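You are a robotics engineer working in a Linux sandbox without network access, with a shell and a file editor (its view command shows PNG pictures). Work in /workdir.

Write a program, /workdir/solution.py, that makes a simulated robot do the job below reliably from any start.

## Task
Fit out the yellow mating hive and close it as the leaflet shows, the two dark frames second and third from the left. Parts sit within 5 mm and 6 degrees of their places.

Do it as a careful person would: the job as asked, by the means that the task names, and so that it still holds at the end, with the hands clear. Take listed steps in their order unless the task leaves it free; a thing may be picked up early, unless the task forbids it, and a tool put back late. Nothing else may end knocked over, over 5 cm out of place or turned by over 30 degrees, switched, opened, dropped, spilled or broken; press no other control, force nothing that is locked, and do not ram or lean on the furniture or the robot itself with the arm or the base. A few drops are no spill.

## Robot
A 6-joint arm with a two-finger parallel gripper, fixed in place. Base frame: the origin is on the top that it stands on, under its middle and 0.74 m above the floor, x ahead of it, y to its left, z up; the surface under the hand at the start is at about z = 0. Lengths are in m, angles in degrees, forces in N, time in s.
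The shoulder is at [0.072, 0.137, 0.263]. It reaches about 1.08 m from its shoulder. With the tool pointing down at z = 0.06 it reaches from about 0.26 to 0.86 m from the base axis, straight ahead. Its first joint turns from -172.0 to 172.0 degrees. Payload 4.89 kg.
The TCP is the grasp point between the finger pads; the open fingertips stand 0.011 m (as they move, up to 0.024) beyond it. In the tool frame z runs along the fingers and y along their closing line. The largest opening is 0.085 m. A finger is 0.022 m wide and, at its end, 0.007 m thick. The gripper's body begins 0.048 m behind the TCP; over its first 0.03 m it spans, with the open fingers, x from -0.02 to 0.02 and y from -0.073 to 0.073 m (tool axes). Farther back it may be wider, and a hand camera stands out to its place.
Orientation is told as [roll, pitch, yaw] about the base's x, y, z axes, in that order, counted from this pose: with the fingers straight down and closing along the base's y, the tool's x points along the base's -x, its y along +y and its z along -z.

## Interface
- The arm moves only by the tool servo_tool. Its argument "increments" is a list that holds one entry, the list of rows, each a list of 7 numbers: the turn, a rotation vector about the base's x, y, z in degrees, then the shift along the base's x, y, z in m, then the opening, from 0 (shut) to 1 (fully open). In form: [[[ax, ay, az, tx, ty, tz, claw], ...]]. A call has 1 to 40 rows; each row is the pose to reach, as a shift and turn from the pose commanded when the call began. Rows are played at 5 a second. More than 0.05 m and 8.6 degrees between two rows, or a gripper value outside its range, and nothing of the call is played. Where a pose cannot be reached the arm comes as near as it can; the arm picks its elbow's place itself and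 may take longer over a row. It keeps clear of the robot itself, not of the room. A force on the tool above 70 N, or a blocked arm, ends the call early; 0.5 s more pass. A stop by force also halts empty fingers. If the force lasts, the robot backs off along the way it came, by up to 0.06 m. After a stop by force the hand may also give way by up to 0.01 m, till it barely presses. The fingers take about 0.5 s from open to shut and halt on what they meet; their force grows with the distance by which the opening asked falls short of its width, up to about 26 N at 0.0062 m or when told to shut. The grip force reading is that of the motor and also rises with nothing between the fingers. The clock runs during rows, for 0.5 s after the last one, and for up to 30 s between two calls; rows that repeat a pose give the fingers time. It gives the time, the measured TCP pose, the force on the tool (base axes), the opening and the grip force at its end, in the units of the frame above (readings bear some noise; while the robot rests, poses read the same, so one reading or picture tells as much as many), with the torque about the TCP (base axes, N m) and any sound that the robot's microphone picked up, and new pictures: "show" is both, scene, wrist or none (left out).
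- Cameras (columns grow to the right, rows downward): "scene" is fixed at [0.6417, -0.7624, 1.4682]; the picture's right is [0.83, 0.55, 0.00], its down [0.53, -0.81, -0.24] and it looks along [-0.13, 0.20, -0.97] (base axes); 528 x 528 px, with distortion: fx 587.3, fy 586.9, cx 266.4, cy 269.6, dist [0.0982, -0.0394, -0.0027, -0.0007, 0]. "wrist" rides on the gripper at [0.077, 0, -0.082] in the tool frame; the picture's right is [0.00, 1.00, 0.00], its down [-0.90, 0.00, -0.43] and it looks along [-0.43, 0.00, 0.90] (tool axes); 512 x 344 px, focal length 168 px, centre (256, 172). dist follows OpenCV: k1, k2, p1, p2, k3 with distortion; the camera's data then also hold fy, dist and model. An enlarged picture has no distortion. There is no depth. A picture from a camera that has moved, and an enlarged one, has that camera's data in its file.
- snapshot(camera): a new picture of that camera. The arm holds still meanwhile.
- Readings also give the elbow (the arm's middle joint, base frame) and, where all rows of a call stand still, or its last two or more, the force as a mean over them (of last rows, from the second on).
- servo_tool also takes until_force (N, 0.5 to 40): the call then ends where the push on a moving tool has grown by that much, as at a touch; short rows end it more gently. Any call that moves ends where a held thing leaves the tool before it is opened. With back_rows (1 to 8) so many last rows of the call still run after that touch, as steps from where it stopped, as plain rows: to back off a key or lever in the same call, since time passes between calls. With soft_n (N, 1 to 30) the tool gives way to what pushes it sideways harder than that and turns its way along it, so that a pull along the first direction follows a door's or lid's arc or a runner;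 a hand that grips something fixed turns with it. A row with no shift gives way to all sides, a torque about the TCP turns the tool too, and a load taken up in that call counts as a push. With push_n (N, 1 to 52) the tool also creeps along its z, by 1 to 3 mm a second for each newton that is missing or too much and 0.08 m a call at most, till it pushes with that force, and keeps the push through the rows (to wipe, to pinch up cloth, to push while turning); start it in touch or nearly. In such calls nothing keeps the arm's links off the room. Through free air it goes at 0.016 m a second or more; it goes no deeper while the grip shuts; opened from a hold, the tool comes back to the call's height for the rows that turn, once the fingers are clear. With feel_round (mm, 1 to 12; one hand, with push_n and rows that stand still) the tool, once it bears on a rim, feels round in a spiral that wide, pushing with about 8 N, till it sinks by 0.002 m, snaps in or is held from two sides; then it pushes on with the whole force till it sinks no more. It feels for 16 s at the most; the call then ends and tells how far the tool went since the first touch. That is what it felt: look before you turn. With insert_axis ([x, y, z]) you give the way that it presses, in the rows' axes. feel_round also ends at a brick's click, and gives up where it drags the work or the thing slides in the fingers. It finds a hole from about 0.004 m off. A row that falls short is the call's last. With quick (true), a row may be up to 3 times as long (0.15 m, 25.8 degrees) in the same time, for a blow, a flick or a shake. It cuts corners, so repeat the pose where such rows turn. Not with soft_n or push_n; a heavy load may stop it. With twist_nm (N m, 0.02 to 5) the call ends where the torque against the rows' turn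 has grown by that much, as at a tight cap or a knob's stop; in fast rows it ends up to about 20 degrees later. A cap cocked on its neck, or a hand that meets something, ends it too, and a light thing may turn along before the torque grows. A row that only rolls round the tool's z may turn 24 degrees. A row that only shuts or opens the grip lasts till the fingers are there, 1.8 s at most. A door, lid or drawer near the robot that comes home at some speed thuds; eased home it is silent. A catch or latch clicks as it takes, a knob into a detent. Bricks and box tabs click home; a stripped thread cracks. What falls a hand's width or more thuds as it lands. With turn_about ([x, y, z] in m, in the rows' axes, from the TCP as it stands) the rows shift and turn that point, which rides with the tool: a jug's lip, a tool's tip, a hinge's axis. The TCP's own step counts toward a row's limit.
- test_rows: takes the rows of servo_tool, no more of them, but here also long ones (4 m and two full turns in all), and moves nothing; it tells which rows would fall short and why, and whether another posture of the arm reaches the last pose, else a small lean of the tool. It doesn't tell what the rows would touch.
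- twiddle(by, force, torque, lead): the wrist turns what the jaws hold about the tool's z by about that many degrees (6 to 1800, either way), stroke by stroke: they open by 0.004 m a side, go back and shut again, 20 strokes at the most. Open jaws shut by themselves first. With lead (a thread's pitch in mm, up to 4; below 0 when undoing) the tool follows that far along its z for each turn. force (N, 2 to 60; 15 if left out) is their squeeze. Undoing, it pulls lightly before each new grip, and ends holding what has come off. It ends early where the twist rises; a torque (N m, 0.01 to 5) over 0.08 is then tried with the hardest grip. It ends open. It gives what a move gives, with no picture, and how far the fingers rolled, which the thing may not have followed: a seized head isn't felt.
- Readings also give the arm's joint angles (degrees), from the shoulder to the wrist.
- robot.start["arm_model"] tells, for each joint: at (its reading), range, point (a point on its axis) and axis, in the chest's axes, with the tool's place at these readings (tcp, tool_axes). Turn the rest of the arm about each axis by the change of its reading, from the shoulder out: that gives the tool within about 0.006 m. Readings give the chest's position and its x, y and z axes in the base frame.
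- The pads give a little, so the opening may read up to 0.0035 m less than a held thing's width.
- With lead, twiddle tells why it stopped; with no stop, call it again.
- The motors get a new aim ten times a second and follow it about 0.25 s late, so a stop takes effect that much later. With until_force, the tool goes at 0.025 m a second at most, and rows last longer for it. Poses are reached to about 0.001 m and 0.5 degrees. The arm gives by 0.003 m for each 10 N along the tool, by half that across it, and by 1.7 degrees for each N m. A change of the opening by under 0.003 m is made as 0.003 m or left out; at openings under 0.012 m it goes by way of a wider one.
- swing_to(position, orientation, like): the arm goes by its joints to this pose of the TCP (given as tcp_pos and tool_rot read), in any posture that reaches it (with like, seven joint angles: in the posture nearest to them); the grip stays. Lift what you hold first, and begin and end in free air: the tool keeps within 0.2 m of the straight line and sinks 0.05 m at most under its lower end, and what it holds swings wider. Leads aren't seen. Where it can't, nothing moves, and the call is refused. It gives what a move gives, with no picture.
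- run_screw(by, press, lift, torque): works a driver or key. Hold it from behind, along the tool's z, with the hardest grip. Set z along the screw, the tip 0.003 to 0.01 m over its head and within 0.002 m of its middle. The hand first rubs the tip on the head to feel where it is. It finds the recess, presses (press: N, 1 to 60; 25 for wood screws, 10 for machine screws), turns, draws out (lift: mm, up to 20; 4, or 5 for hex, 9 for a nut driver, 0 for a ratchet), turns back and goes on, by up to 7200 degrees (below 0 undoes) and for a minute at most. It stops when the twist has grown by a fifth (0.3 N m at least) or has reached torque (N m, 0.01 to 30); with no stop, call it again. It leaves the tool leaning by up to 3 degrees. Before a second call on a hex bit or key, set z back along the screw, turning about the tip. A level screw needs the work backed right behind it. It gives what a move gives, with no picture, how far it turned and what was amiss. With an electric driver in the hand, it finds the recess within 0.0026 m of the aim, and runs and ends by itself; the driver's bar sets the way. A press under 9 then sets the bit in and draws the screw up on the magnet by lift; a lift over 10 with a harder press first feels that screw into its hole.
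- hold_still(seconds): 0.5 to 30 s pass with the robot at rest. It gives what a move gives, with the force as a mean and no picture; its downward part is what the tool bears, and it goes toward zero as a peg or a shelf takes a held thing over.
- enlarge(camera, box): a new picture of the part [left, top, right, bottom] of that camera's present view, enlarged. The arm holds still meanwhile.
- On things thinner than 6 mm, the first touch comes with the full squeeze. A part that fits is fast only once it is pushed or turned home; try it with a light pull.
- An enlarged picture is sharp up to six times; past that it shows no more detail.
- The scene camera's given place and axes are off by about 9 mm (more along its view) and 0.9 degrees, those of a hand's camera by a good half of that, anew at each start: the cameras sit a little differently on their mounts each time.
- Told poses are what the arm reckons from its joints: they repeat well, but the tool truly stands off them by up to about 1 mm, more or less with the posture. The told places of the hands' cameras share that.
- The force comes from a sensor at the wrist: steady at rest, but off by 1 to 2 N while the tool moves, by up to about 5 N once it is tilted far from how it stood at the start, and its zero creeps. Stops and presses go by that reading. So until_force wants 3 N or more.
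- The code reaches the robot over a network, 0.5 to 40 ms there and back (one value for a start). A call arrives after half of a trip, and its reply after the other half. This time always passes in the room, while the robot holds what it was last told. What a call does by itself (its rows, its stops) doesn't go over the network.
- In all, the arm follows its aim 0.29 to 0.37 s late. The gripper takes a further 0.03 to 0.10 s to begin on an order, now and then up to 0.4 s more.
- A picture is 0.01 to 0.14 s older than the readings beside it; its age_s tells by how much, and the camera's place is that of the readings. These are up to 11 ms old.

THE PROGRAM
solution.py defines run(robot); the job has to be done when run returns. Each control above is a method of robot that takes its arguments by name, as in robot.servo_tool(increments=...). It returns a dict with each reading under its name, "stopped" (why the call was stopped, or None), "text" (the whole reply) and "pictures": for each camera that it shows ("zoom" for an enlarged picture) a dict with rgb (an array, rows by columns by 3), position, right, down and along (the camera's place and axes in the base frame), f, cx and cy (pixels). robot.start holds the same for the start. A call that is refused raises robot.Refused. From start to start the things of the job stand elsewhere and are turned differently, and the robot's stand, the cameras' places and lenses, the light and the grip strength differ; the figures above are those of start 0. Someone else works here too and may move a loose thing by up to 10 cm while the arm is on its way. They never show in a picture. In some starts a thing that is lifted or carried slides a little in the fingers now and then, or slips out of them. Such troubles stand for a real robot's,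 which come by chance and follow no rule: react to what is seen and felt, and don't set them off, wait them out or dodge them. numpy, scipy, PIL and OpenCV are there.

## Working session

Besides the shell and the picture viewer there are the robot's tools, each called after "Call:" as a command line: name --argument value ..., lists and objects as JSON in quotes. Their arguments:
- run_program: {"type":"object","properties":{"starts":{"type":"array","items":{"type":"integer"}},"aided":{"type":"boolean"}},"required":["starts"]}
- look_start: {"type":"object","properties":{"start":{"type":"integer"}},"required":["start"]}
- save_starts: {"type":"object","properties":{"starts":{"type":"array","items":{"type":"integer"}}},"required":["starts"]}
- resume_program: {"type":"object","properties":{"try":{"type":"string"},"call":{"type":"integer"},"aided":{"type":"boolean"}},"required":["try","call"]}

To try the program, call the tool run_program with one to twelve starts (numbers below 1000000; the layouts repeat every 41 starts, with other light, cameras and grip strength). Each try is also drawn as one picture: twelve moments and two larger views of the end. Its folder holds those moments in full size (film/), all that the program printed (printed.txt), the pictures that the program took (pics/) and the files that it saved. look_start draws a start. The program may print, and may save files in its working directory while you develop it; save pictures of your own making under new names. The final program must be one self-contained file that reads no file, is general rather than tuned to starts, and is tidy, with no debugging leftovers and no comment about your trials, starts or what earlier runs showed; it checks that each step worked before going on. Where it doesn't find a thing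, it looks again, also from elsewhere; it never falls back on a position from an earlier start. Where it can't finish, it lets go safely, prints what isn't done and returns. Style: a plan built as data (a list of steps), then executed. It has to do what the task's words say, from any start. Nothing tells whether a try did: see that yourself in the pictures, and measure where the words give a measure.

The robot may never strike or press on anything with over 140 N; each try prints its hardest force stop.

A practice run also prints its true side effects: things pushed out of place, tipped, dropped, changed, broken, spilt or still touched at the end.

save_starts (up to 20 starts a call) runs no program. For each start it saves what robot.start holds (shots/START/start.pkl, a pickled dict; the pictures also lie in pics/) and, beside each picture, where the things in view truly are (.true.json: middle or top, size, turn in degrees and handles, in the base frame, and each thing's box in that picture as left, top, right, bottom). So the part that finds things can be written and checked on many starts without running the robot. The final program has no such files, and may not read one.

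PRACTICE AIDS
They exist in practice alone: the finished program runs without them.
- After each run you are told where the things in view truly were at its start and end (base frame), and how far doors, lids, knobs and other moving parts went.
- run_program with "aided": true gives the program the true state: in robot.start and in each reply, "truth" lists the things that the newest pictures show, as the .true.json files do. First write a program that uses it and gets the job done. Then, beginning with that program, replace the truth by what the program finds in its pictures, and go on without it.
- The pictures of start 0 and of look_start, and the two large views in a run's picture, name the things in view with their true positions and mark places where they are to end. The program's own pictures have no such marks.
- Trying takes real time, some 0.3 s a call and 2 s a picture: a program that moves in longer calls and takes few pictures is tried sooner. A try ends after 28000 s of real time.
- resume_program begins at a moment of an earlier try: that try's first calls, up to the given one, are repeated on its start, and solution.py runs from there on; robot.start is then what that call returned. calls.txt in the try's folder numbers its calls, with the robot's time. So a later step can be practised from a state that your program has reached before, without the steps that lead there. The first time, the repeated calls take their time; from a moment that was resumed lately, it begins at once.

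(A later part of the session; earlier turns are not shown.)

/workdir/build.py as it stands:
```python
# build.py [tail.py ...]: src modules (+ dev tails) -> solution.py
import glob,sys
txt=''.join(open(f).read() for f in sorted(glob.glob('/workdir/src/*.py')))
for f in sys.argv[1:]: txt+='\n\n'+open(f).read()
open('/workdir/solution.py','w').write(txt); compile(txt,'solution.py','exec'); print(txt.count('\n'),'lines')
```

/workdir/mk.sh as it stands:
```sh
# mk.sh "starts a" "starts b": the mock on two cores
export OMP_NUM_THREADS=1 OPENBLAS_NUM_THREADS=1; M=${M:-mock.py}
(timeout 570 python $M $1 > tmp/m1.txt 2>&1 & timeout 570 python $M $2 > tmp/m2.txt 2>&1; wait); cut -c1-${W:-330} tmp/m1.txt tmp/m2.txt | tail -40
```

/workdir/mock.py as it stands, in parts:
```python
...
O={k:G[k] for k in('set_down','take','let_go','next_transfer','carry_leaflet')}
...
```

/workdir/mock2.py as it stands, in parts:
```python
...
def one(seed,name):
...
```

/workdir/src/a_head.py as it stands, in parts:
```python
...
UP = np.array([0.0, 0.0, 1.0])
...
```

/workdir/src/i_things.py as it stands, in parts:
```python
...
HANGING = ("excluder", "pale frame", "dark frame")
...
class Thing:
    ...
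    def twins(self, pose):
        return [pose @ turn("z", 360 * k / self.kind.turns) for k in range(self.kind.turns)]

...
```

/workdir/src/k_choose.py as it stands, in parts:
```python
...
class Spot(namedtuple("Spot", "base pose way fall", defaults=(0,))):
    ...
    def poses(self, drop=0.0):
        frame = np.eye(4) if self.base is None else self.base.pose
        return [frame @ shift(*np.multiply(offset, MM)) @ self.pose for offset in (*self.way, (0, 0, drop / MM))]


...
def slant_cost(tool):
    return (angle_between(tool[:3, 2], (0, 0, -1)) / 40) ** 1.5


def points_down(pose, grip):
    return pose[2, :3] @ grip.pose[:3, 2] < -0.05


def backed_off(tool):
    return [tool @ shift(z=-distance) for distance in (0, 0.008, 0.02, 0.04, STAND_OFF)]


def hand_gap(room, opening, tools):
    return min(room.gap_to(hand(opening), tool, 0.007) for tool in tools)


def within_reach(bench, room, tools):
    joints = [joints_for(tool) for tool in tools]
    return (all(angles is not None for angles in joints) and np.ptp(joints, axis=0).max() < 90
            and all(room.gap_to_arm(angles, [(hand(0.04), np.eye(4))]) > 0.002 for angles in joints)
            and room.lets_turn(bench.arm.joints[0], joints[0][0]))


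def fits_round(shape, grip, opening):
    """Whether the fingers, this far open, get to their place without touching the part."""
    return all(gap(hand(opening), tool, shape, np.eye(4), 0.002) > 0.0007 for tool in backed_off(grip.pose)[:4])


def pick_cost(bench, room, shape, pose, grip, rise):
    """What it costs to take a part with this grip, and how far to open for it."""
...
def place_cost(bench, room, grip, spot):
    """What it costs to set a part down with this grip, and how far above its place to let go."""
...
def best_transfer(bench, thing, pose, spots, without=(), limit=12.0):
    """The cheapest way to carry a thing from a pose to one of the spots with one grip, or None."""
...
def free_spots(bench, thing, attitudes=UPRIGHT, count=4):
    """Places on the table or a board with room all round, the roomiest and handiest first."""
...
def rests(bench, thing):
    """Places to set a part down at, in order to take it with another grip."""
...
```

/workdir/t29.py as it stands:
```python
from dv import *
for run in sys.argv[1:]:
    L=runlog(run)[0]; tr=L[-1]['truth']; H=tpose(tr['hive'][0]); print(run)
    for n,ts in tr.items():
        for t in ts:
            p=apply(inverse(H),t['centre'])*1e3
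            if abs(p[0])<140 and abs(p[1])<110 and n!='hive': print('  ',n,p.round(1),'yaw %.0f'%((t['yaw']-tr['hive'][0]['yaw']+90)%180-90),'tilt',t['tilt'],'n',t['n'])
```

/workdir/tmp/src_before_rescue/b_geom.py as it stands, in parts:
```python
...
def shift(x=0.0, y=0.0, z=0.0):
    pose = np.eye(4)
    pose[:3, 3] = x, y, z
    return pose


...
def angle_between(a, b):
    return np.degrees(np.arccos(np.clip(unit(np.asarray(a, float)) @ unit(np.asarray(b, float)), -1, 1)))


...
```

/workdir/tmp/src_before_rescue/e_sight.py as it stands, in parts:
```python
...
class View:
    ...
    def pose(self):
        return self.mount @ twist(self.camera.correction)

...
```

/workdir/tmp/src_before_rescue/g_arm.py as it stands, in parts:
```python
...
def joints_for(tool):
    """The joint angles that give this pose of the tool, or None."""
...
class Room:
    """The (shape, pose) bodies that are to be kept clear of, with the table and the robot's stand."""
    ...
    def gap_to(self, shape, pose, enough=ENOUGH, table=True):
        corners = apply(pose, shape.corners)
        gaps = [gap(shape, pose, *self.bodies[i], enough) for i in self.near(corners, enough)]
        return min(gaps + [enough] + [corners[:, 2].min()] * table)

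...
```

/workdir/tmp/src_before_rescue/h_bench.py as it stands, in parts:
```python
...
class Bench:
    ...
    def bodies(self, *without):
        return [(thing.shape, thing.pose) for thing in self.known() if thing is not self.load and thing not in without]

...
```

```bash
cd /workdir && cat > t37.py <<'EOF'
# why no plan: counts by stage
import mock2_lib as M
from mock import *
from collections import Counter
def why(bench,thing,spot):
    room=Room(bench.bodies(thing)); pose=thing.pose; C=Counter(); good=[]
    rise=next((r for r in (0.03,0.06) if thing.name not in HANGING and room.gap_to(thing.shape,shift(z=r)@pose)>0.012),0.11)
    for g in thing.kind.grips:
        if not points_down(pose,g): continue
        tool=pose@g.pose
        if joints_for(tool) is None: C['ik']+=1; continue
        if not fits_round(thing.shape,g,g.width+0.003): C['fits']+=1; continue
        if hand_gap(room,g.width,[tool])<0.0008: C['shut']+=1; continue
        if not within_reach(bench,room,[tool,backed_off(tool)[-1],shift(z=rise)@tool]): C['reach']+=1; continue
        c,o=pick_cost(bench,room,thing.shape,pose,g,rise)
        if c==np.inf: C['open']+=1; continue
        good.append((c+g.cost+slant_cost(tool),g))
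    print('\n picks',dict(C),len(good),[ '%.1f/%d'%(c,angle_between((pose@g.pose)[:3,2],-UP)) for c,g in sorted(good,key=lambda x:x[0])[:8]])
    for label,R in(('rests',rests(bench,thing)),('lying',free_spots(bench,thing,thing.kind.lying,2))):
        C=Counter()
        for r in R:
            for tw in thing.twins(r.pose):
                sp=r._replace(pose=tw)
                for c,g in good:
                    T=sp.poses()[-1]@g.pose
                    if T[2,2]>-0.05: continue
                    if joints_for(T) is None: C['ik']+=1
                    elif not within_reach(bench,room,[T,sp.poses()[0]@g.pose,backed_off(T)[-1]]): C['reach']+=1
                    elif place_cost(bench,room,g,sp)[0]==np.inf: C['hand']+=1
                    else: C['ok']+=1
                if sum(C.values())>400: break
        print(' ',label,len(R),dict(C),'second',[getattr(best_transfer(bench,thing,r.poses()[-1],[spot]),'cost',np.inf).__round__(1) for r in R[:8]] if label=='rests' else '')
    raise KeyboardInterrupt
O['next_transfer']=why
for a in sys.argv[1:]:
    try: M.one(int(a),list(M.STEP)[int(a)%8])
    except KeyboardInterrupt: pass
EOF
head -n -2 mock2.py > mock2_lib.py; M=t37.py W=300 bash mk.sh "0 2 3 5 6" "8 11 12 13 15"
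```

```text
15: entrance slide att 3 at [675.  -9.] z 12 
 picks {} 0 []
  rests 20 {} second [np.float64(1.4), np.float64(2.4), np.float64(2.4), np.float64(1.4), np.float64(9.4), inf, inf, inf]
  lying 32 {} second 
15: candy block att 1 at [708.  87.] z 12 
 picks {'shut': 86, 'ik': 12, 'fits': 2} 0 []
  rests 16 {} second [np.float64(3.8), np.float64(3.8), np.float64(3.7), np.float64(3.7), np.float64(3.8), np.float64(3.7), np.float64(3.7), np.float64(3.7)]
  lying 32 {} second 
15: excluder att 0 at [ 367. -152.] z 8 
 picks {'ik': 12, 'shut': 26, 'fits': 2} 0 []
  rests 9 {} second [np.float64(2.6), np.float64(2.7), np.float64(2.7), np.float64(2.7), np.float64(2.7), np.float64(2.7), np.float64(2.7), np.float64(2.9)]
  lying 16 {} second 
13: pale frame att 0 at [ 333. -253.] z 8 
 picks {'shut': 28, 'fits': 12} 0 []
  rests 8 {} second [np.float64(3.3), np.float64(4.0), np.float64(4.0), np.float64(4.0), np.float64(3.9), np.float64(4.0), np.float64(3.9), np.float64(4.0)]
  lying 16 {} second 
10: L(0,0,-12) cork att 1 at [663. 210.] z 8 
 picks {'shut': 40, 'ik': 2} 2 ['2.7/0', '2.7/0']
  rests 4 {} second [np.float64(0.7), np.float64(0.7), np.float64(0.7), np.float64(0.7)]
  lying 16 {} second 
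14: L(0,0,-16) entrance slide att 3 at [669. 137.] z 0 
 picks {} 0 []
  rests 20 {} second [np.float64(1.4), np.float64(2.2), np.float64(2.2), np.float64(1.4), inf, inf, inf, inf]
  lying 32 {} second 
3: L(0,0,-16) excluder att 0 at [ 337. -206.] z 8 
 picks {'shut': 23, 'fits': 1, 'ik': 16} 0 []
  rests 9 {} second [np.float64(2.3), np.float64(2.7), np.float64(2.7), np.float64(2.7), np.float64(2.7), np.float64(2.7), np.float64(2.7), np.float64(2.7)]
  lying 16 {} second 
12: L(0,0,-4) dark frame att 0 at [ 521. -110.] z 0 
 picks {'shut': 25, 'fits': 9, 'ik': 6} 0 []
  rests 9 {} second [np.float64(0.5), np.float64(0.9), np.float64(0.9), np.float64(0.9), np.float64(0.9), np.float64(0.9), np.float64(0.9), np.float64(1.1)]
  lying 16 {} second 
0: L(0,0,-12) pale frame att 0 at [  93. -308.] z 8 
 picks {'ik': 16, 'shut': 18, 'fits': 6} 0 []
  rests 9 {} second [np.float64(9.3), np.float64(4.0), np.float64(4.0), np.float64(4.0), np.float64(4.0), np.float64(4.0), np.float64(4.0), np.float64(4.0)]
  lying 16 {} second 
8: L(0,0,-24) queen cage att 0 at [ 634. -303.] z 8 
 picks {'shut': 158, 'ik': 18} 0 []
  rests 4 {} second [np.float64(1.7), np.float64(0.7), np.float64(0.7), np.float64(0.7)]
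  lying 16 {} second 
```

```bash
cd /workdir && W=330 bash mk.sh "0 1 2 3 4 5 6 7 9 10 11 12" "8 18 13 14 15 16 17 19 20 21 22"
```

```text
0: L(0,0,-12) ent* 5.4(5,59,o12) can 3.8(0,0,o12,d6) can 5.5(11,11,o12,d6) exc 3.2(11,11,o7,d4) dar 6.6(31,31,o7,d4) pal 3.5(11,11,o12,d4) pal 2.4(11,11,o12,d2) pal# 3.7(31,31,o12) pal 2.5(11,11,o12,d2) [high 209]OK robot 713s calls 227 pics 117 cpu 28s
1: L(40,10,-20) can# 0.0(0,0,o12)38s ent* 2.7(28,30,o7) can 3.8(0,0,o12,d6) can 4.0(0,0,o12,d6) exc 2.6(0,0,o7,d4) dar 2.5(11,11,o7,d2) pal 3.5(11,11,o12,d4) pal 2.4(11,11,o12,d2) pal 2.5(11,11,o12,d2) [high 233][high 209]L(-34,-23,20) OK robot 751s calls 240 pics 124 cpu 71s
2: L(30,10,-12) ent 6.5(2,0,o4,d14) can 3.7(0,0,o12,d6) can 3.8(0,0,o12,d6) exc 2.2(11,11,o7,d4) pal 3.3(0,0,o12,d2) pal 2.3(11,11,o12,d2) pal 2.5(11,11,o12,d2) [high 209]L(-27,-16,12) OK robot 689s calls 225 pics 111 cpu 29s
3: L(0,0,-16) ent* 2.8(1,45,o7) can 3.7(0,0,o12,d6) can 3.7(0,0,o12,d6) exc 2.3(11,11,o7,d4) dar 2.5(11,11,o7,d2) pal 3.5(11,11,o12,d4) pal 2.4(11,11,o12,d2) pal 2.5(11,11,o12,d2) [high 209]OK robot 700s calls 221 pics 113 cpu 33s
4: L(0,0,-12) ent* 2.2(1,0,o12) can 3.7(0,0,o12,d6) can 3.7(0,0,o12,d6) exc 2.6(0,0,o7,d4) pal 3.5(11,11,o12,d4) pal 2.5(11,11,o12,d2) [high 209]OK robot 692s calls 223 pics 113 cpu 29s
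5: ent* 2.2(14,14,o12) can 3.7(0,0,o12,d6) can 3.7(0,0,o12,d6) exc 2.7(0,0,o7,d4) dar 3.2(11,11,o7,d2) pal 3.3(0,0,o12,d2) pal 2.4(11,11,o12,d2) pal 3.0(11,11,o12,d2) [high 203][high 209]OK robot 666s calls 214 pics 111 cpu 31s
6: ent* 6.9(0,29,o2) can 3.7(0,0,o12,d6) can 3.8(0,0,o12,d6) exc 2.7(0,0,o7,d4) dar 3.0(11,11,o7,d2) pal 3.3(0,0,o12,d2) pal 2.4(11,11,o12,d2) pal 2.5(11,11,o12,d2) [high 209]OK robot 665s calls 212 pics 111 cpu 29s
7: L(0,0,-8) ent* 7.4(23,29,o2) can 3.7(0,0,o12,d6) can 3.8(0,0,o12,d6) exc 2.6(0,0,o7,d4) pal 3.3(0,0,o12,d2) pal 2.3(11,11,o12,d2) pal 3.1(11,11,o12,d2) [high 209]OK robot 690s calls 225 pics 113 cpu 28s
9: L(0,60,-4) ent* 2.6(23,30,o12) can 3.7(0,0,o12,d6) can 3.7(0,0,o12,d6) exc 2.2(11,11,o7,d4) dar 3.0(11,11,o7,d2) pal 3.3(0,0,o12,d2) pal 2.5(11,11,o12,d2) [high 209]L(4,-60,4) OK robot 720s calls 229 pics 117 cpu 34s
10: L(0,0,-12) can 3.8(0,0,o12,d6) can 3.8(0,0,o12,d6) exc 2.6(0,0,o7,d4) dar 2.5(11,11,o7,d2) pal 3.6(11,11,o12,d4) pal 2.4(11,11,o12,d2) pal 2.5(11,11,o12,d2) [high 219][high 209]OK robot 645s calls 200 pics 107 cpu 30s
11: L(10,-0,-16) ent* 3.5(2,59,o7) can 3.7(0,0,o12,d6) can 3.7(0,0,o12,d6) exc 2.2(11,11,o7,d4) dar 2.5(11,11,o7,d2) pal 3.6(11,11,o12,d4) pal 2.4(11,11,o12,d2) pal 2.5(11,11,o12,d2) [high 216][high 209]OK robot 665s calls 211 pics 113 cpu 34s
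12: L(0,0,-4) ent* 2.5(23,29,o7) can 3.7(0,0,o12,d6) can 3.7(0,0,o12,d6) exc 2.6(0,0,o7,d4) dar 3.1(11,11,o7,d2) pal 3.6(11,11,o12,d4) pal 2.4(11,11,o12,d2) pal 2.5(11,11,o12,d2) [high 210][high 209]OK robot 682s calls 215 pics 113 cpu 35s
8: L(0,0,-24) ent* 2.2(1,29,o12) can 3.7(0,0,o12,d6) can 3.7(0,0,o12,d6) exc 3.2(11,11,o7,d4) dar 4.5(21,21,o7,d4) pal 3.5(11,11,o12,d4) pal 2.4(11,11,o12,d2) pal 6.3(31,31,o12,d4) [high 209]L(0,0,24) OK robot 723s calls 230 pics 117 cpu 33s
18: L(90,80,-8) ent* 6.2(23,29,o7) can 3.7(0,0,o12,d6) can 3.8(0,0,o12,d6) exc 2.2(11,11,o7,d4) dar 2.5(11,11,o7,d2) pal 3.3(0,0,o12,d2) pal 2.3(11,11,o12,d2) pal 2.5(11,11,o12,d2) [high 210][high 209]L(-78,-92,8) OK robot 710s calls 223 pics 117 cpu 32s
13: ent* 4.9(23,29,o4) can 3.4(0,0,o7,d6) can 3.7(0,0,o12,d6) exc 2.0(11,11,o7,d2) pal 3.3(0,0,o12,d2) pal 2.4(11,11,o12,d2) pal 2.5(11,11,o12,d2) [high 209]OK robot 667s calls 205 pics 111 cpu 26s
14: L(0,0,-16) ent* 3.0(8,45,o12) can 3.7(0,0,o12,d6) can 3.7(0,0,o12,d6) exc 2.2(11,11,o7,d4) dar 2.5(11,11,o7,d2) pal 3.5(11,11,o12,d4) pal 2.4(11,11,o12,d2) pal 2.5(11,11,o12,d2) [high 226][high 209]OK robot 707s calls 223 pics 113 cpu 31s
15: ent* 2.9(34,29,o12) can 3.7(0,0,o12,d6) can 3.7(0,0,o12,d6) exc 2.6(0,0,o7,d4) pal 3.3(0,0,o12,d2) pal 2.4(11,11,o12,d2) pal 3.1(11,11,o12,d2) [high 211][high 209]OK robot 687s calls 212 pics 111 cpu 26s
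16: ent* 3.4(5,59,o12) can 3.8(0,0,o12,d6) can 3.8(0,0,o12,d6) exc 2.6(0,0,o7,d4) dar 3.3(11,11,o7,d2) pal 3.3(0,0,o12,d2) pal 2.3(11,11,o12,d2) pal 3.0(11,11,o12,d2) [high 226][high 209]OK robot 691s calls 214 pics 111 cpu 32s
17: L(0,70,8) L(-10,10,-8) ent* 5.0(8,45,o7) can 3.8(0,0,o12,d6) can 3.8(0,0,o12,d6) exc 2.2(11,11,o7,d4) dar 2.5(11,11,o7,d2) pal 3.3(0,0,o12,d2) pal 2.3(11,11,o12,d2) pal 2.5(11,11,o12,d2) [high 209]L(11,-79,-0) OK robot 757s calls 244 pics 119 cpu 33s
19: L(0,0,-12) ent* 2.8(8,45,o12) can 3.8(0,0,o12,d6) can 3.8(0,0,o12,d6) exc 2.8(11,11,o7,d4) dar 2.5(11,11,o7,d2) pal 3.4(0,0,o12,d2) pal 2.4(11,11,o12,d2) pal 2.6(11,11,o12,d2) [high 209]OK robot 677s calls 209 pics 113 cpu 35s
20: L(50,-0,-24) can 3.7(0,0,o12,d6) can 3.8(0,0,o12,d6) exc 2.2(11,11,o7,d4) dar 2.5(11,11,o7,d2) pal 3.6(11,11,o12,d4) pal 2.4(11,11,o12,d2) pal 2.5(11,11,o12,d2) [high 221][high 209]L(-46,-20,24) OK robot 681s calls 213 pics 111 cpu 31s
21: L(40,0,-24) can 3.8(0,0,o12,d6) can 3.8(0,0,o12,d6) exc 2.6(0,0,o7,d4) dar 2.9(11,11,o7,d2) pal 3.3(0,0,o12,d2) pal 2.4(11,11,o12,d2) pal 2.5(11,11,o12,d2) [high 212][high 209]L(-37,-16,24) OK robot 676s calls 215 pics 111 cpu 30s
22: L(45,60,-12) can 3.7(0,0,o12,d6) can 3.8(0,0,o12,d6) exc 2.3(11,11,o7,d4) dar 2.5(11,11,o7,d2) pal 3.6(11,11,o12,d4) pal 2.4(11,11,o12,d2) pal 2.5(11,11,o12,d2) [high 209]L(-32,-68,12) OK robot 685s calls 215 pics 111 cpu 31s
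```

```bash
cd /workdir && python build.py exp/log.py && cat ev.sh lg.sh
```

```text
1940 lines
# ev.sh RUN...: the events of runs
for r in "$@"; do echo "== $r"; grep -E 'MOVED|TROUBLE|heard|leant|short|False|REST|left the|STOP [^s]|above 70|blocked' runs/$r/log.txt | sed -e 's/  */ /g' -e 's/STOP stopped in row \([0-9]*\): the force on the tool changed.*got/TOUCH\1/' -e 's/; the commanded pose is now the measured one//'| cut -c1-170 | head -${N:-14}; grep -E ' load ' runs/$r/log.txt | awk '{for(i=1;i<=NF;i++) if($i=="moved"){x=$(i+1);sub(/\[/,"",x);z=$(i+3);sub(/\]/,"",z); if(x*x+z*z>9) print}}' | sed 's/  */ /g' | cut -c1-170; done
# lg.sh RUN FROMSTEP TOSTEP : condensed log
awk -v a=$2 -v b=$3 '/ STEP /{s=$5} s>=a && s<=b' runs/$1/log.txt | grep -v -e '  pic ' -e ' > ' | grep -v -E 'servo [0-9]+ \[[^]]*\]  z [0-9.]+ F \[[^]]*\] w [0-9.]+ g 0 $' | sed -e 's/STOP stopped in row \([0-9]*\): the force on the tool changed.*got/TOUCH\1/' -e "s/{'until_force': \([0-9.]*\)}/u\1/" -e 's/  */ /g' | cut -c1-190
```

Call:
run_program --starts '[4,6,7,9,10,11]' --aided true

```text
start 4: the program ran to its end; ended at 921 s after 376 calls; force stops 0; side effects: none; picture: runs/021_start4/film.png
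truly, at the start (base frame, m): mating hive body middle [0.633, -0.046, 0.059], turned 62.0 degrees; pale wax frame middle [0.24, -0.287, 0.06], turned 43.0 degrees; dark comb frame middle [0.373, -0.165, 0.06], turned 43.0 degrees; dark comb frame middle [0.273, -0.257, 0.06], turned 43.0 degrees; pale wax frame middle [0.339, -0.196, 0.06], turned 43.0 degrees; pale wax frame middle [0.406, -0.135, 0.06], turned 43.0 degrees; bee candy block middle [0.764, 0.26, 0.053], turned 23.0 degrees; bee candy block middle [0.788, 0.181, 0.053], turned 45.0 degrees; entrance slide middle [0.815, 0.3, 0.033], turned -41.0 degrees; hive feeder middle [0.713, 0.157, 0.056], turned 45.0 degrees; queen excluder middle [0.306, -0.226, 0.057], turned 43.0 degrees; crown board middle [0.921, 0.106, 0.019], turned 45.0 degrees; queen cage middle [0.809, 0.125, 0.037], turned 78.0 degrees; feed hole cork middle [0.733, 0.333, 0.011], turned -78.0 degrees; hive roof middle [0.441, -0.34, 0.039], turned 43.0 degrees; feeder board middle [0.851, 0.175, 0.027], turned 45.0 degrees
truly, at the end (base frame, m): mating hive body middle [0.634, -0.045, 0.059], turned 62.0 degrees; entrance slide middle [0.669, -0.105, 0.039], turned 62.0 degrees; crown board middle [0.617, -0.036, 0.124], turned 61.0 degrees; queen cage middle [0.593, -0.08, 0.106], turned 43.0 degrees; feed hole cork middle [0.661, 0.044, 0.124], turned -173.0 degrees; hive roof middle [0.616, -0.035, 0.131], turned 62.0 degrees
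Trying again: the fingers missed the cork.
ALL DONE
calls 376 pics 128 robot s 921 real s 1115

start 6: the program ran to its end; ended at 836 s after 326 calls; force stops 0; side effects: none; picture: runs/021_start6/film.png
truly, at the start (base frame, m): mating hive body middle [0.57, 0.033, 0.059], turned 42.0 degrees; pale wax frame middle [0.248, -0.29, 0.06], turned 48.0 degrees; dark comb frame middle [0.369, -0.156, 0.06], turned 48.0 degrees; dark comb frame middle [0.279, -0.256, 0.06], turned 48.0 degrees; pale wax frame middle [0.339, -0.19, 0.06], turned 48.0 degrees; pale wax frame middle [0.399, -0.123, 0.06], turned 48.0 degrees; bee candy block middle [0.786, 0.166, 0.053], turned 76.0 degrees; bee candy block middle [0.849, 0.284, 0.053], turned -16.0 degrees; entrance slide middle [0.875, 0.239, 0.025], turned -102.0 degrees; hive feeder middle [0.707, 0.163, 0.056], turned 45.0 degrees; queen excluder middle [0.309, -0.223, 0.057], turned 48.0 degrees; crown board middle [0.824, 0.028, 0.019], turned 52.0 degrees; queen cage middle [0.759, 0.103, 0.037], turned -31.0 degrees; feed hole cork middle [0.731, 0.313, 0.011], turned -104.0 degrees; hive roof middle [0.43, -0.382, 0.038], turned 43.0 degrees; mating hive leaflet middle [0.344, 0.315, 0.133], turned 39.0 degrees
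truly, at the end (base frame, m): mating hive body middle [0.57, 0.033, 0.059], turned 42.0 degrees; entrance slide middle [0.583, -0.035, 0.038], turned 42.0 degrees; crown board middle [0.557, 0.046, 0.124], turned 42.0 degrees; feed hole cork middle [0.625, 0.107, 0.124], turned -144.0 degrees; hive roof middle [0.558, 0.047, 0.131], turned 42.0 degrees
ALL DONE
calls 326 pics 111 robot s 836 real s 1009

start 7: the program ran to its end; ended at 1006 s after 403 calls; force stops 0; side effects: none; picture: runs/021_start7/film.png
truly, at the start (base frame, m): mating hive body middle [0.558, 0.092, 0.059], turned 45.0 degrees; pale wax frame middle [0.255, -0.224, 0.06], turned 43.0 degrees; dark comb frame middle [0.386, -0.101, 0.06], turned 43.0 degrees; dark comb frame middle [0.288, -0.193, 0.06], turned 43.0 degrees; pale wax frame middle [0.354, -0.132, 0.06], turned 43.0 degrees; pale wax frame middle [0.419, -0.07, 0.06], turned 43.0 degrees; bee candy block middle [0.643, 0.264, 0.053], turned -122.0 degrees; bee candy block middle [0.832, 0.339, 0.053], turned -66.0 degrees; entrance slide middle [0.78, 0.274, 0.014], turned 64.0 degrees; hive feeder middle [0.728, 0.185, 0.056], turned 60.0 degrees; queen excluder middle [0.321, -0.162, 0.057], turned 43.0 degrees; crown board middle [0.914, 0.182, 0.019], turned 45.0 degrees; queen cage middle [0.844, 0.24, 0.037], turned 169.0 degrees; feed hole cork middle [0.672, 0.336, 0.011], turned 103.0 degrees; hive roof middle [0.522, -0.207, 0.039], turned 44.0 degrees; mating hive leaflet middle [0.308, 0.349, 0.133], turned 53.0 degrees
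truly, at the end (base frame, m): mating hive body middle [0.558, 0.092, 0.059], turned 45.0 degrees; entrance slide middle [0.576, 0.025, 0.039], turned 45.0 degrees; hive roof middle [0.545, 0.105, 0.131], turned 45.0 degrees; mating hive leaflet middle [0.307, 0.351, 0.133], turned 53.0 degrees
Trying again: the candy block did not come up.
Trying again: the pale frame did not come up.
ALL DONE
calls 403 pics 136 robot s 1006 real s 1158

start 9: the program ran to its end; ended at 893 s after 352 calls; force stops 0; side effects: none; picture: runs/021_start9/film.png
truly, at the start (base frame, m): mating hive body middle [0.566, -0.143, 0.059], turned 105.0 degrees; pale wax frame middle [0.174, -0.363, 0.06], turned 48.0 degrees; dark comb frame middle [0.295, -0.23, 0.06], turned 48.0 degrees; dark comb frame middle [0.204, -0.33, 0.06], turned 48.0 degrees; pale wax frame middle [0.265, -0.263, 0.06], turned 48.0 degrees; pale wax frame middle [0.325, -0.196, 0.06], turned 48.0 degrees; bee candy block middle [0.693, 0.033, 0.053], turned -32.0 degrees; bee candy block middle [0.721, 0.097, 0.053], turned 4.0 degrees; entrance slide middle [0.812, 0.128, 0.014], turned 48.0 degrees; hive feeder middle [0.597, 0.107, 0.056], turned -173.0 degrees; queen excluder middle [0.234, -0.296, 0.057], turned 48.0 degrees; crown board middle [0.844, 0.041, 0.019], turned 45.0 degrees; queen cage middle [0.654, 0.155, 0.037], turned -69.0 degrees; feed hole cork middle [0.865, 0.302, 0.011], turned 37.0 degrees; hive roof middle [0.379, -0.398, 0.039], turned 48.0 degrees; mating hive leaflet middle [0.304, 0.282, 0.133], turned 41.0 degrees
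truly, at the end (base frame, m): mating hive body middle [0.565, -0.143, 0.059], turned 105.0 degrees; entrance slide middle [0.632, -0.161, 0.038], turned 105.0 degrees; hive roof middle [0.546, -0.149, 0.131], turned 105.0 degrees
ALL DONE
calls 352 pics 119 robot s 893 real s 1070

start 10: the program ran to its end; ended at 789 s after 311 calls; force stops 0; side effects: none; picture: runs/021_start10/film.png
truly, at the start (base frame, m): mating hive body middle [0.615, -0.034, 0.059], turned 133.0 degrees; pale wax frame middle [0.253, -0.29, 0.06], turned 48.0 degrees; dark comb frame middle [0.373, -0.156, 0.06], turned 48.0 degrees; dark comb frame middle [0.283, -0.256, 0.06], turned 48.0 degrees; pale wax frame middle [0.343, -0.189, 0.06], turned 48.0 degrees; pale wax frame middle [0.403, -0.122, 0.06], turned 48.0 degrees; bee candy block middle [0.845, 0.272, 0.053], turned 152.0 degrees; bee candy block middle [0.782, 0.187, 0.053], turned 45.0 degrees; entrance slide middle [0.868, 0.221, 0.032], turned 45.0 degrees; hive feeder middle [0.666, 0.173, 0.056], turned 103.0 degrees; queen excluder middle [0.313, -0.223, 0.057], turned 48.0 degrees; crown board middle [0.939, 0.151, 0.019], turned -138.0 degrees; queen cage middle [0.767, 0.309, 0.037], turned -4.0 degrees; feed hole cork middle [0.844, 0.346, 0.019], turned 24.0 degrees; hive roof middle [0.458, -0.323, 0.039], turned 48.0 degrees; feeder board middle [0.845, 0.18, 0.027], turned 45.0 degrees
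truly, at the end (base frame, m): mating hive body middle [0.611, -0.032, 0.059], turned 132.0 degrees; entrance slide middle [0.679, -0.017, 0.038], turned 132.0 degrees; crown board middle [0.598, -0.045, 0.124], turned 132.0 degrees; feed hole cork middle [0.537, 0.021, 0.124], turned -61.0 degrees; hive roof middle [0.599, -0.045, 0.131], turned 132.0 degrees
ALL DONE
calls 311 pics 107 robot s 789 real s 981

start 11: the program ran to its end; ended at 917 s after 365 calls; force stops 0; side effects: none; picture: runs/021_start11/film.png
truly, at the start (base frame, m): mating hive body middle [0.584, 0.065, 0.059], turned -42.0 degrees; pale wax frame middle [0.261, -0.296, 0.06], turned 49.0 degrees; dark comb frame middle [0.379, -0.16, 0.06], turned 49.0 degrees; dark comb frame middle [0.291, -0.262, 0.06], turned 49.0 degrees; pale wax frame middle [0.35, -0.194, 0.06], turned 49.0 degrees; pale wax frame middle [0.409, -0.126, 0.06], turned 49.0 degrees; bee candy block middle [0.811, 0.149, 0.053], turned -56.0 degrees; bee candy block middle [0.8, 0.238, 0.053], turned -22.0 degrees; entrance slide middle [0.88, 0.258, 0.018], turned -110.0 degrees; hive feeder middle [0.728, 0.127, 0.056], turned 65.0 degrees; queen excluder middle [0.32, -0.228, 0.057], turned 49.0 degrees; crown board middle [0.914, 0.111, 0.019], turned 45.0 degrees; queen cage middle [0.801, 0.34, 0.037], turned 133.0 degrees; feed hole cork middle [0.754, 0.412, 0.011], turned -92.0 degrees; hive roof middle [0.467, -0.326, 0.039], turned 49.0 degrees; mating hive leaflet middle [0.306, 0.291, 0.133], turned 44.0 degrees
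truly, at the end (base frame, m): mating hive body middle [0.586, 0.063, 0.059], turned -41.0 degrees; entrance slide middle [0.52, 0.042, 0.038], turned -41.0 degrees; hive roof middle [0.599, 0.076, 0.131], turned 139.0 degrees
Trying again: the candy block did not come up.
ALL DONE
calls 365 pics 127 robot s 917 real s 1065
```

```bash
cd /workdir && R="021_start4 021_start6 021_start7 021_start9 021_start10 021_start11"; python t29.py $R 2>&1 | cut -c1-420; N=12 bash ev.sh $R
```

```text
021_start4
   pale frame [26.8 -1.1 67.9] yaw 0 tilt 0 n 375
   pale frame [-3.6  0.8 67.9] yaw 0 tilt 0 n 375
   pale frame [-96.7   1.1  67.9] yaw 0 tilt 0 n 375
   pale frame [ 26.4  -0.2 164.9] yaw -1 tilt 0 n 279
   dark frame [-66.7   0.1  67.9] yaw 0 tilt 0 n 375
   dark frame [-36.3   0.4  67.9] yaw 0 tilt 0 n 375
   dark frame [-34.5   1.4 167.9] yaw -1 tilt 1 n 203
   candy block [90.6 26.  62.9] yaw -2 tilt 0 n 375
   candy block [ 88.7 -23.7  62.9] yaw -3 tilt 0 n 375
   candy block [ 89.7  25.5 178.9] yaw 0 tilt 0 n 145
   entrance slide [-36.5 -77.9  38.9] yaw 0 tilt 2 n 375
   feeder [90.8  0.  61.9] yaw -1 tilt 0 n 375
   excluder [55.9 -0.4 64.9] yaw -1 tilt 0 n 375
   crown board [ -0.    0.4 123.9] yaw -1 tilt 0 n 375
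   queen cage [-50.2   1.  105.9] yaw -19 tilt 0 n 375
   cork [ 91.3  -0.9 123.9] yaw -55 tilt 0 n 375
   roof [  0.4   1.8 130.9] yaw 0 tilt 0 n 375
021_start6
   pale frame [26.6  0.3 67.9] yaw 0 tilt 0 n 325
   pale frame [-98.    0.8  67.9] yaw 0 tilt 0 n 325
   pale frame [-5.3  0.7 67.9] yaw 0 tilt 0 n 325
   pale frame [ 27.4  -0.4 168.9] yaw 0 tilt 1 n 248
   dark frame [-67.6   1.7  67.9] yaw 0 tilt 0 n 325
   dark frame [-36.4   0.5  67.9] yaw 0 tilt 0 n 325
   dark frame [-32.9   1.4 168.9] yaw 0 tilt 0 n 191
   candy block [ 88.2 -25.5  62.9] yaw 0 tilt 0 n 325
   candy block [88.9 27.6 62.9] yaw 0 tilt 0 n 325
   candy block [ 92.6  25.7 178.9] yaw -1 tilt 0 n 134
   entrance slide [-35.8 -78.   37.9] yaw 0 tilt 3 n 325
   feeder [90.4 -0.6 61.9] yaw -1 tilt 0 n 325
   excluder [56.3  0.4 64.9] yaw 0 tilt 0 n 325
   crown board [ -1.   -0.4 123.9] yaw 0 tilt 0 n 325
   queen cage [-51.2  -0.9 105.9] yaw 79 tilt 0 n 325
   cork [ 90.4  -0.6 123.9] yaw -6 tilt 0 n 325
   roof [  0.5  -0.4 130.9] yaw 0 tilt 0 n 325
021_start7
   pale frame [26.9  1.  67.9] yaw 0 tilt 0 n 402
   pale frame [-96.9  -1.1  67.9] yaw 0 tilt 0 n 402
   pale frame [-3.5  0.3 67.9] yaw 0 tilt 0 n 402
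   pale frame [ 26.9   1.  164.9] yaw 0 tilt 0 n 306
   dark frame [-67.2   0.3  67.9] yaw 0 tilt 0 n 402
   dark frame [-36.1   0.3  67.9] yaw 0 tilt 0 n 402
   dark frame [-34.6   0.3 167.9] yaw 0 tilt 0 n 234
   candy block [ 91.2 -26.6  62.9] yaw 0 tilt 0 n 402
   candy block [90.5 25.  62.9] yaw 1 tilt 0 n 402
   candy block [ 89.8  25.7 178.9] yaw 1 tilt 1 n 175
   entrance slide [-34.6 -78.9  38.9] yaw 0 tilt 2 n 402
   feeder [91.9 -0.4 61.9] yaw 0 tilt 0 n 402
   excluder [55.9 -1.1 64.9] yaw 0 tilt 0 n 402
   crown board [  0.    1.  123.9] yaw 0 tilt 0 n 402
   queen cage [-50.2   1.7 105.9] yaw 88 tilt 0 n 402
   cork [ 89.8   1.7 123.9] yaw 24 tilt 0 n 402
   roof [  0.   -0.4 130.9] yaw 0 tilt 0 n 402
021_start9
   pale frame [26.5 -1.1 67.9] yaw 0 tilt 0 n 351
   pale frame [-96.5  -0.2  67.9] yaw 0 tilt 0 n 351
   pale frame [-4.3 -0.  67.9] yaw 0 tilt 0 n 351
   pale frame [ 27.7  -0.3 168.9] yaw 1 tilt 1 n 252
   dark frame [-35.6  -1.   67.9] yaw 0 tilt 0 n 351
   dark frame [-66.4   0.   67.9] yaw 0 tilt 0 n 351
   dark frame [-33.4  -0.5 166.9] yaw 0 tilt 1 n 197
   candy block [ 91.9 -23.7  62.9] yaw -2 tilt 0 n 351
   candy block [90.3 28.4 62.9] yaw 1 tilt 0 n 351
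   candy block [ 90.8  26.2 178.9] yaw 1 tilt 0 n 144
   entrance slide [-34.7 -78.9  37.9] yaw 0 tilt 3 n 351
   feeder [91.7 -0.9 61.9] yaw 1 tilt 0 n 351
   excluder [56.6 -0.8 64.9] yaw 0 tilt 0 n 351
   crown board [ -0.2  -0.1 123.9] yaw 0 tilt 0 n 351
   queen cage [-50.2  -1.2 105.9] yaw -65 tilt 0 n 351
   cork [ 89.8  -0.4 123.9] yaw 4 tilt 0 n 351
   roof [ -0.9   1.1 130.9] yaw 0 tilt 0 n 351
021_start10
   pale frame [-4.5  0.1 67.9] yaw 0 tilt 0 n 310
   pale frame [-96.5  -0.5  67.9] yaw 1 tilt 0 n 310
   pale frame [26.6  0.3 67.9] yaw 1 tilt 0 n 310
   pale frame [ 26.7  -1.1 168.9] yaw 0 tilt 0 n 233
   dark frame [-35.6  -1.5  67.9] yaw 0 tilt 0 n 310
   dark frame [-66.7  -1.8  67.9] yaw 0 tilt 0 n 310
   dark frame [-34.2  -1.5 168.9] yaw 0 tilt 0 n 180
   candy block [ 89.7 -28.3  62.9] yaw 5 tilt 0 n 310
   candy block [86.2 26.1 62.9] yaw 2 tilt 0 n 310
   candy block [ 86.8  26.8 178.9] yaw 1 tilt 2 n 125
   entrance slide [-34.4 -79.4  37.9] yaw 0 tilt 3 n 310
   feeder [89.7 -1.4 61.9] yaw 2 tilt 0 n 310
   excluder [56.4 -1.  64.9] yaw 0 tilt 0 n 310
   crown board [ -1.   -0.4 123.9] yaw 0 tilt 0 n 310
   queen cage [-51.9  -1.7 105.9] yaw -25 tilt 0 n 310
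   cork [ 88.9   0.7 123.9] yaw -13 tilt 0 n 310
   roof [ -1.6  -1.2 130.9] yaw 0 tilt 0 n 310
021_start11
   pale frame [27.5 -0.2 67.9] yaw 0 tilt 0 n 364
   pale frame [-97.2   0.   67.9] yaw 0 tilt 0 n 364
   pale frame [-4.4 -0.1 67.9] yaw 0 tilt 0 n 364
   pale frame [ 26.8  -0.8 167.9] yaw 0 tilt 1 n 268
   dark frame [-66.7   0.   67.9] yaw 0 tilt 0 n 364
   dark frame [-35.5   0.7  67.9] yaw 0 tilt 0 n 364
   dark frame [-34.1   0.6 167.9] yaw 0 tilt 0 n 215
   candy block [ 92.4 -26.   62.9] yaw -1 tilt 0 n 364
   candy block [93.8 25.7 62.9] yaw 0 tilt 0 n 364
   candy block [ 87.4  25.4 178.9] yaw -1 tilt 1 n 162
   entrance slide [-36.  -77.9  37.9] yaw 0 tilt 4 n 364
   feeder [94.1 -0.6 61.9] yaw 0 tilt 0 n 364
   excluder [56.6 -0.1 64.9] yaw 0 tilt 0 n 364
   crown board [ -0.1  -0.4 123.9] yaw 0 tilt 0 n 364
   queen cage [-50.5  -0.4 105.9] yaw -82 tilt 0 n 364
   cork [ 89.9  -0.3 123.9] yaw 72 tilt 0 n 364
   roof [  1.3  -0.5 130.9] yaw 0 tilt 0 n 364
== 021_start4
 60 158 322 transfer entrance slide to hive REST cost 2.2 lean 2,0 width 50.0 open 74.0 rise 30 drop 0 grip [-0.0 -2.4 64.2] 2s
 313 778 981 TROUBLE the fingers missed the cork
 222 551 749 load pale frame [76, 77] q [0.51 0.71] moved [1.3 0.0 7.2] [-0.1 -0.1 0.2] err[-0.4 0.5 0.6] dyaw 0.1 tilt 0.7/2.0
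== 021_start6
 52 138 298 transfer entrance slide to hive REST cost 3.2 lean 1,29 width 50.0 open 64.0 rise 30 drop 0 grip [-0.0 4.7 59.3] 5s
== 021_start7
 32 95 242 MOVED leaflet [-65 49 0] yaw 53.0 56.0 tilt 0 since 22
 62 172 320 transfer entrance slide to hive REST cost 7.1 lean 23,29 width 50.0 open 55.0 rise 30 drop 0 grip [-0.0 6.2 61.9] 2s
 122 317 479 servo 8 [0 0 30] {'until_force': 12} z 142.8 F [-0.1 0.2 -0.1] w 0.0 g 26 STOP stopped in row 8: the held thing left the tool
 122 317 479 TROUBLE the candy block did not come up
 136 343 505 recognise candy block [49, 50] False q [0.49 0.47 0.46 0.11] [642 264 51] err[-0.7 -0.1 -2.1] dyaw -1.0 tilt 0.2/0.0 1s
 270 689 871 servo 26 [0 0 110] {'until_force': 12} z 149.8 F [-0.7 0.1 -0.2] w 0.0 g 28 STOP stopped in row 8: the held thing left the tool
 270 689 871 TROUBLE the pale frame did not come up
 400 999 1153 MOVED leaflet [64 -47 0] yaw 56.0 53.0 tilt 0 since 390
 306 775 951 load pale frame [105, 106] q [0.56 0.62] moved [1.4 -0.1 4.2] [-0.0 -0.0 0.0] err[0.0 0.7 -1.2] dyaw -0.3 tilt 0.2/0.0
== 021_start9
 17 23 180 recognise excluder [0, 1, 2, 3, 4, 5, 6, 7] False q [0.37 0.37 0.20 0.16] None 5s
 17 23 188 recognise excluder [0, 1, 2, 3, 4, 5, 6, 7] False q [0.37 0.46 0.45 0.37] None 9s
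 31 84 235 MOVED leaflet [-43 43 0] yaw 41.0 36.0 tilt 0 since 21
 62 164 322 transfer entrance slide to hive REST cost 2.6 lean 24,29 width 50.0 open 74.0 rise 60 drop 0 grip [-0.0 4.7 59.3] 3s
 348 884 1064 MOVED leaflet [42 -43 0] yaw 36.0 41.0 tilt 0 since 337
== 021_start10
== 021_start11
 21 58 211 MOVED leaflet [9 2 0] yaw 44.0 45.0 tilt 0 since 19
 61 164 319 transfer entrance slide to hive REST cost 3.0 lean 22,44 width 50.0 open 64.0 rise 30 drop 0 grip [-0.0 7.6 57.0] 3s
 120 312 480 servo 8 [0 0 30] {'until_force': 12} z 137.0 F [0.0 -0.4 0.0] w 0.0 g 29 STOP stopped in row 7: the held thing left the tool
 120 312 480 TROUBLE the candy block did not come up
 150 383 559 MOVED entrance slide [1 -4 0] yaw -42.0 -41.0 tilt 4 since 144
 185 472 652 MOVED candy block [3 -3 0] yaw -41.0 -41.0 tilt 0 since 180
 361 907 1059 MOVED leaflet [-6 -4 0] yaw 25.0 44.0 tilt 0 since 351
 232 594 781 load pale frame [82, 83] q [0.55 0.64] moved [0.3 -0.4 5.3] [-0.1 -0.1 0.1] err[0.5 0.1 0.3] dyaw -0.4 tilt 0.2/0.0
 285 732 907 load crown board [100, 101] q [0.41 0.58] moved [-0.1 0.4 8.0] [-0.0 -0.2 0.0] err[1.0 0.1 -0.7] dyaw -0.4 tilt 0.3/0.0
```

```bash
cd /workdir && bash lg.sh 021_start10 5 6; echo; bash lg.sh 021_start11 6 7; echo; bash lg.sh 021_start4 14 14 | head -12
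```

```text
 94 240 404 STEP 5 put a candy block in the feeder's front half
 98 253 420 recognise candy block [35, 36] True q [1.03 1.04] [845 273 53] err[0.1 0.6 -0.5] dyaw 2.7 tilt 0.0/0.0 0s
 98 253 422 transfer candy block to feeder final cost 3.7 lean 0,0 width 28.4 open 52.4 rise 30 drop 6 grip [-0.0 0.0 104.8] 3s
 100 259 427 recognise candy block [37] True q [1.11] [845 273 52] err[-0.1 1.4 -0.5] dyaw 0.0 tilt 0.1/0.0 0s
 101 264 430 servo 19 [-0 1 -65] u4.0 z 112.0 F [0.4 0.1 0.3] w 52.4 g 0 
 102 265 432 servo 3 [0 0 0] z 112.3 F [0.4 0.1 0.6] w 28.8 g 25 
 103 267 435 servo 8 [0 0 30] u12 z 142.5 F [-0.1 -0.3 -2.0] w 28.8 g 25 
 104 272 440 servo 22 [-286 -237 95] z 237.1 F [0.6 -0.2 -1.9] w 28.8 g 25 
 106 272 442 load candy block [38, 39] q [0.49 0.49] moved [-1.0 -0.4 -0.0] [-0.1 -0.2 0.0] err[-0.2 0.4 -0.8] dyaw -0.2 tilt 0.3/1.0
 106 272 443 recognise hive [38, 39] True q [1.35] [615 -34 61] err[-0.4 0.3 2.0] dyaw -0.2 tilt 0.0/0.0 1s
 107 283 454 servo 40 [1 1 -93] u4.0 z 144.1 F [0.0 -0.1 -1.4] w 28.8 g 25 
 108 284 457 servo 5 [-0 -0 -10] u4.0 z 134.3 F [0.3 -0.3 -1.0] w 28.8 g 25 
 109 287 461 servo 6 [-1 -0 -5] u4.0 z 130.0 F [-0.6 -0.3 4.3] w 28.8 g 25 
 111 294 467 servo 14 [0 -0 65] u8 z 194.4 F [-0.3 0.0 -1.0] w 33.6 g 0 
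 112 294 468 sits_well candy block True q [0.94] off [3.2] 3.7 err[-0.1 1.0 -0.1] dyaw -0.5 tilt 0.0/0.0
 112 294 468 STEP 6 put a candy block in the feeder's back half
 116 300 474 recognise candy block [41, 42] True q [1.09] [782 188 52] err[0.2 0.6 -1.3] dyaw 0.5 tilt 0.2/0.0 0s
 116 300 480 transfer candy block to feeder final cost 3.9 lean 0,0 width 28.4 open 52.4 rise 30 drop 6 grip [-0.0 0.0 104.8] 7s
 119 314 490 recognise candy block [43] True q [1.14] [782 188 52] err[0.1 1.1 -1.4] dyaw -0.1 tilt 0.2/0.0 0s
 120 318 492 servo 17 [0 1 -65] u4.0 z 111.6 F [-0.1 0.1 -0.1] w 52.4 g 0 
 121 319 494 servo 3 [0 0 0] z 111.8 F [-0.4 0.0 0.5] w 29.3 g 25 
 122 322 497 servo 8 [0 0 30] u12 z 141.5 F [0.3 0.0 -2.1] w 29.3 g 24 
 123 327 503 servo 25 [-261 -186 96] z 237.8 F [0.6 -0.1 -1.5] w 29.3 g 25 
 125 327 504 load candy block [44, 45] q [0.63 0.54] moved [-0.6 1.2 0.1] [-0.5 -0.1 0.0] err[1.2 1.0 -1.2] dyaw -0.2 tilt 0.6/2.0
 125 327 505 recognise hive [44, 45] True q [1.49] [614 -34 61] err[0.3 0.5 1.9] dyaw -0.2 tilt 0.0/0.0 1s
 126 337 515 servo 40 [0 -1 -91] u4.0 z 146.5 F [-0.2 -0.1 -1.2] w 29.3 g 24 
 127 339 518 servo 6 [-0 0 -12] u4.0 z 134.5 F [0.0 -0.1 -1.4] w 29.3 g 25 
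 128 341 520 servo 6 [-1 0 -5] u4.0 z 129.8 F [1.1 -1.3 0.9] w 29.3 g 25 
 130 346 524 servo 15 [-0 0 65] u8 z 194.5 F [0.2 -0.4 -1.0] w 33.6 g 0 
 131 346 524 sits_well candy block True q [1.02] off [1.8] 0.4 err[-0.7 -0.7 -0.0] dyaw -0.3 tilt 0.0/0.0

 150 383 559 STEP 6 put a candy block in the feeder's back half
 154 390 564 recognise candy block [55, 56] True q [1.10 1.12] [800 239 52] err[0.4 0.5 -0.7] dyaw -0.6 tilt 0.0/0.0 0s
 154 390 567 transfer candy block to feeder final cost 3.6 lean 0,0 width 28.4 open 52.4 rise 30 drop 6 grip [-0.0 0.0 104.8] 3s
 156 396 573 recognise candy block [57] True q [1.29] [801 238 52] err[0.6 0.4 -0.9] dyaw -0.5 tilt 0.1/0.0 0s
 157 400 576 servo 17 [0 -0 -65] u4.0 z 111.8 F [0.1 -0.7 0.8] w 51.9 g 0 
 158 402 577 servo 3 [0 0 0] z 112.2 F [0.1 -0.8 0.8] w 28.8 g 39 
 159 404 580 servo 8 [0 0 30] u12 z 141.9 F [0.1 0.0 -0.5] w 28.8 g 39 
 160 408 584 servo 16 [-118 -200 96] z 237.6 F [0.7 -0.4 -0.6] w 28.8 g 38 
 162 408 585 load candy block [58, 59] q [0.71 0.66] moved [-0.8 0.3 0.4] [-0.2 -0.1 0.0] err[1.3 0.4 -1.7] dyaw -0.4 tilt 0.6/1.0
 162 408 586 recognise hive [58, 59] True q [1.65] [587 63 61] err[0.9 0.8 2.0] dyaw -0.3 tilt 0.2/0.0 1s
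 163 418 596 servo 40 [1 -2 -88] u4.0 z 149.7 F [0.3 -0.4 -0.6] w 28.8 g 38 
 164 420 599 servo 7 [0 0 -14] u4.0 z 135.8 F [0.5 0.1 -0.4] w 28.8 g 39 
 165 422 601 servo 7 [-1 -0 -6] u4.0 z 130.3 F [-0.5 0.0 2.2] w 28.8 g 38 
 166 424 603 servo 3 [0 0 0] z 130.0 F [0.7 -1.1 2.7] w 33.2 g 1 
 167 427 606 servo 14 [-1 1 65] u8 z 194.8 F [0.3 -0.3 -0.1] w 33.2 g 0 
 168 427 607 sits_well candy block True q [1.15] off [1.2] 0.0 err[0.4 -0.9 -0.0] dyaw -0.2 tilt 0.2/0.0
 168 427 607 STEP 7 hang the excluder beside the feeder
 172 435 613 recognise excluder [61, 62] True q [1.33] [321 -228 58] err[0.5 0.3 0.6] dyaw -0.2 tilt 0.1/0.0 0s
 172 435 613 transfer excluder to hive final cost 2.2 lean 12,12 width 12.0 open 26.0 rise 110 drop 4 grip [-0.0 2.9 107.5] 0s
 174 438 616 recognise excluder [63] True q [1.54] [320 -227 57] err[0.0 0.7 0.3] dyaw -0.2 tilt 0.1/0.0 0s
 175 442 619 servo 17 [10 -8 -64] u4.0 z 117.2 F [-0.7 -0.1 1.8] w 26.0 g 0 
 176 444 621 servo 3 [0 0 0] z 117.1 F [-0.3 0.1 2.2] w 12.0 g 39 
 177 450 628 servo 27 [0 0 110] u12 z 227.3 F [0.3 0.3 0.7] w 12.0 g 39 
 178 455 634 servo 22 [321 262 -2] z 225.4 F [0.8 -1.1 0.0] w 12.0 g 39 
 180 455 635 load excluder [64, 65] q [0.74 0.62] moved [-0.6 -0.5 -0.0] [-0.1 -0.0 0.1] err[-0.1 -0.8 0.1] dyaw -0.3 tilt 0.5/1.0
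 180 455 636 recognise hive [64, 65] True q [1.48] [587 63 61] err[-0.2 0.6 1.9] dyaw -0.4 tilt 0.2/0.0 1s
 181 465 645 servo 40 [-1 -0 -90] u4.0 z 136.0 F [0.8 -1.1 0.3] w 12.0 g 39 
 182 467 647 servo 7 [-0 0 -7] u4.0 z 129.2 F [0.5 -0.7 0.2] w 12.0 g 39 
 184 472 652 servo 14 [-9 -10 64] u8 z 192.9 F [1.0 -0.8 -0.7] w 16.8 g 0 
 185 472 652 MOVED candy block [3 -3 0] yaw -41.0 -41.0 tilt 0 since 180
 185 472 652 sits_well excluder True q [1.62] off [0.8] 0.0 err[0.8 0.2 0.1] dyaw -0.4 tilt 0.2/0.0

 304 756 964 STEP 14 put the cork in the big hole
 308 763 970 recognise cork [103, 104] True q [0.99] [734 334 11] err[1.1 0.8 -0.1] dyaw 0.0 tilt 0.2/0.0 0s
 308 763 972 transfer cork to crown board final cost 0.7 lean 0,0 width 32.0 open 56.0 rise 30 drop 0 grip [-0.0 0.0 32.7] 2s
 311 773 978 recognise cork [105] True q [0.99] [733 334 11] err[0.2 1.1 -0.2] dyaw 0.0 tilt 0.2/0.0 0s
 312 777 980 servo 17 [-1 0 -65] u4.0 z 32.7 F [0.1 -0.2 -0.5] w 56.0 g 0 
 313 778 981 servo 3 [0 0 0] z 32.6 F [0.1 -0.2 -0.5] w 0.0 g 29 
 313 778 981 TROUBLE the fingers missed the cork
 314 782 984 servo 14 [-0 -0 65] u8 z 97.8 F [0.1 0.1 -0.9] w 0.0 g 30 
 315 785 986 servo 13 [-61 -273 193] z 291.1 F [-0.6 -0.3 -0.8] w 0.0 g 29 
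 317 790 990 servo 22 [-17 -214 -1] z 290.2 F [0.2 -0.2 -2.0] w 0.0 g 30 
 318 790 992 recognise hive [106, 107] True q [1.01] [635 -44 60] err[0.7 0.7 1.2] dyaw -0.4 tilt 0.2/0.0 1s
 319 795 995 servo 15 [85 404 -138] z 151.7 F [0.6 -0.2 -0.9] w 0.0 g 30 
```

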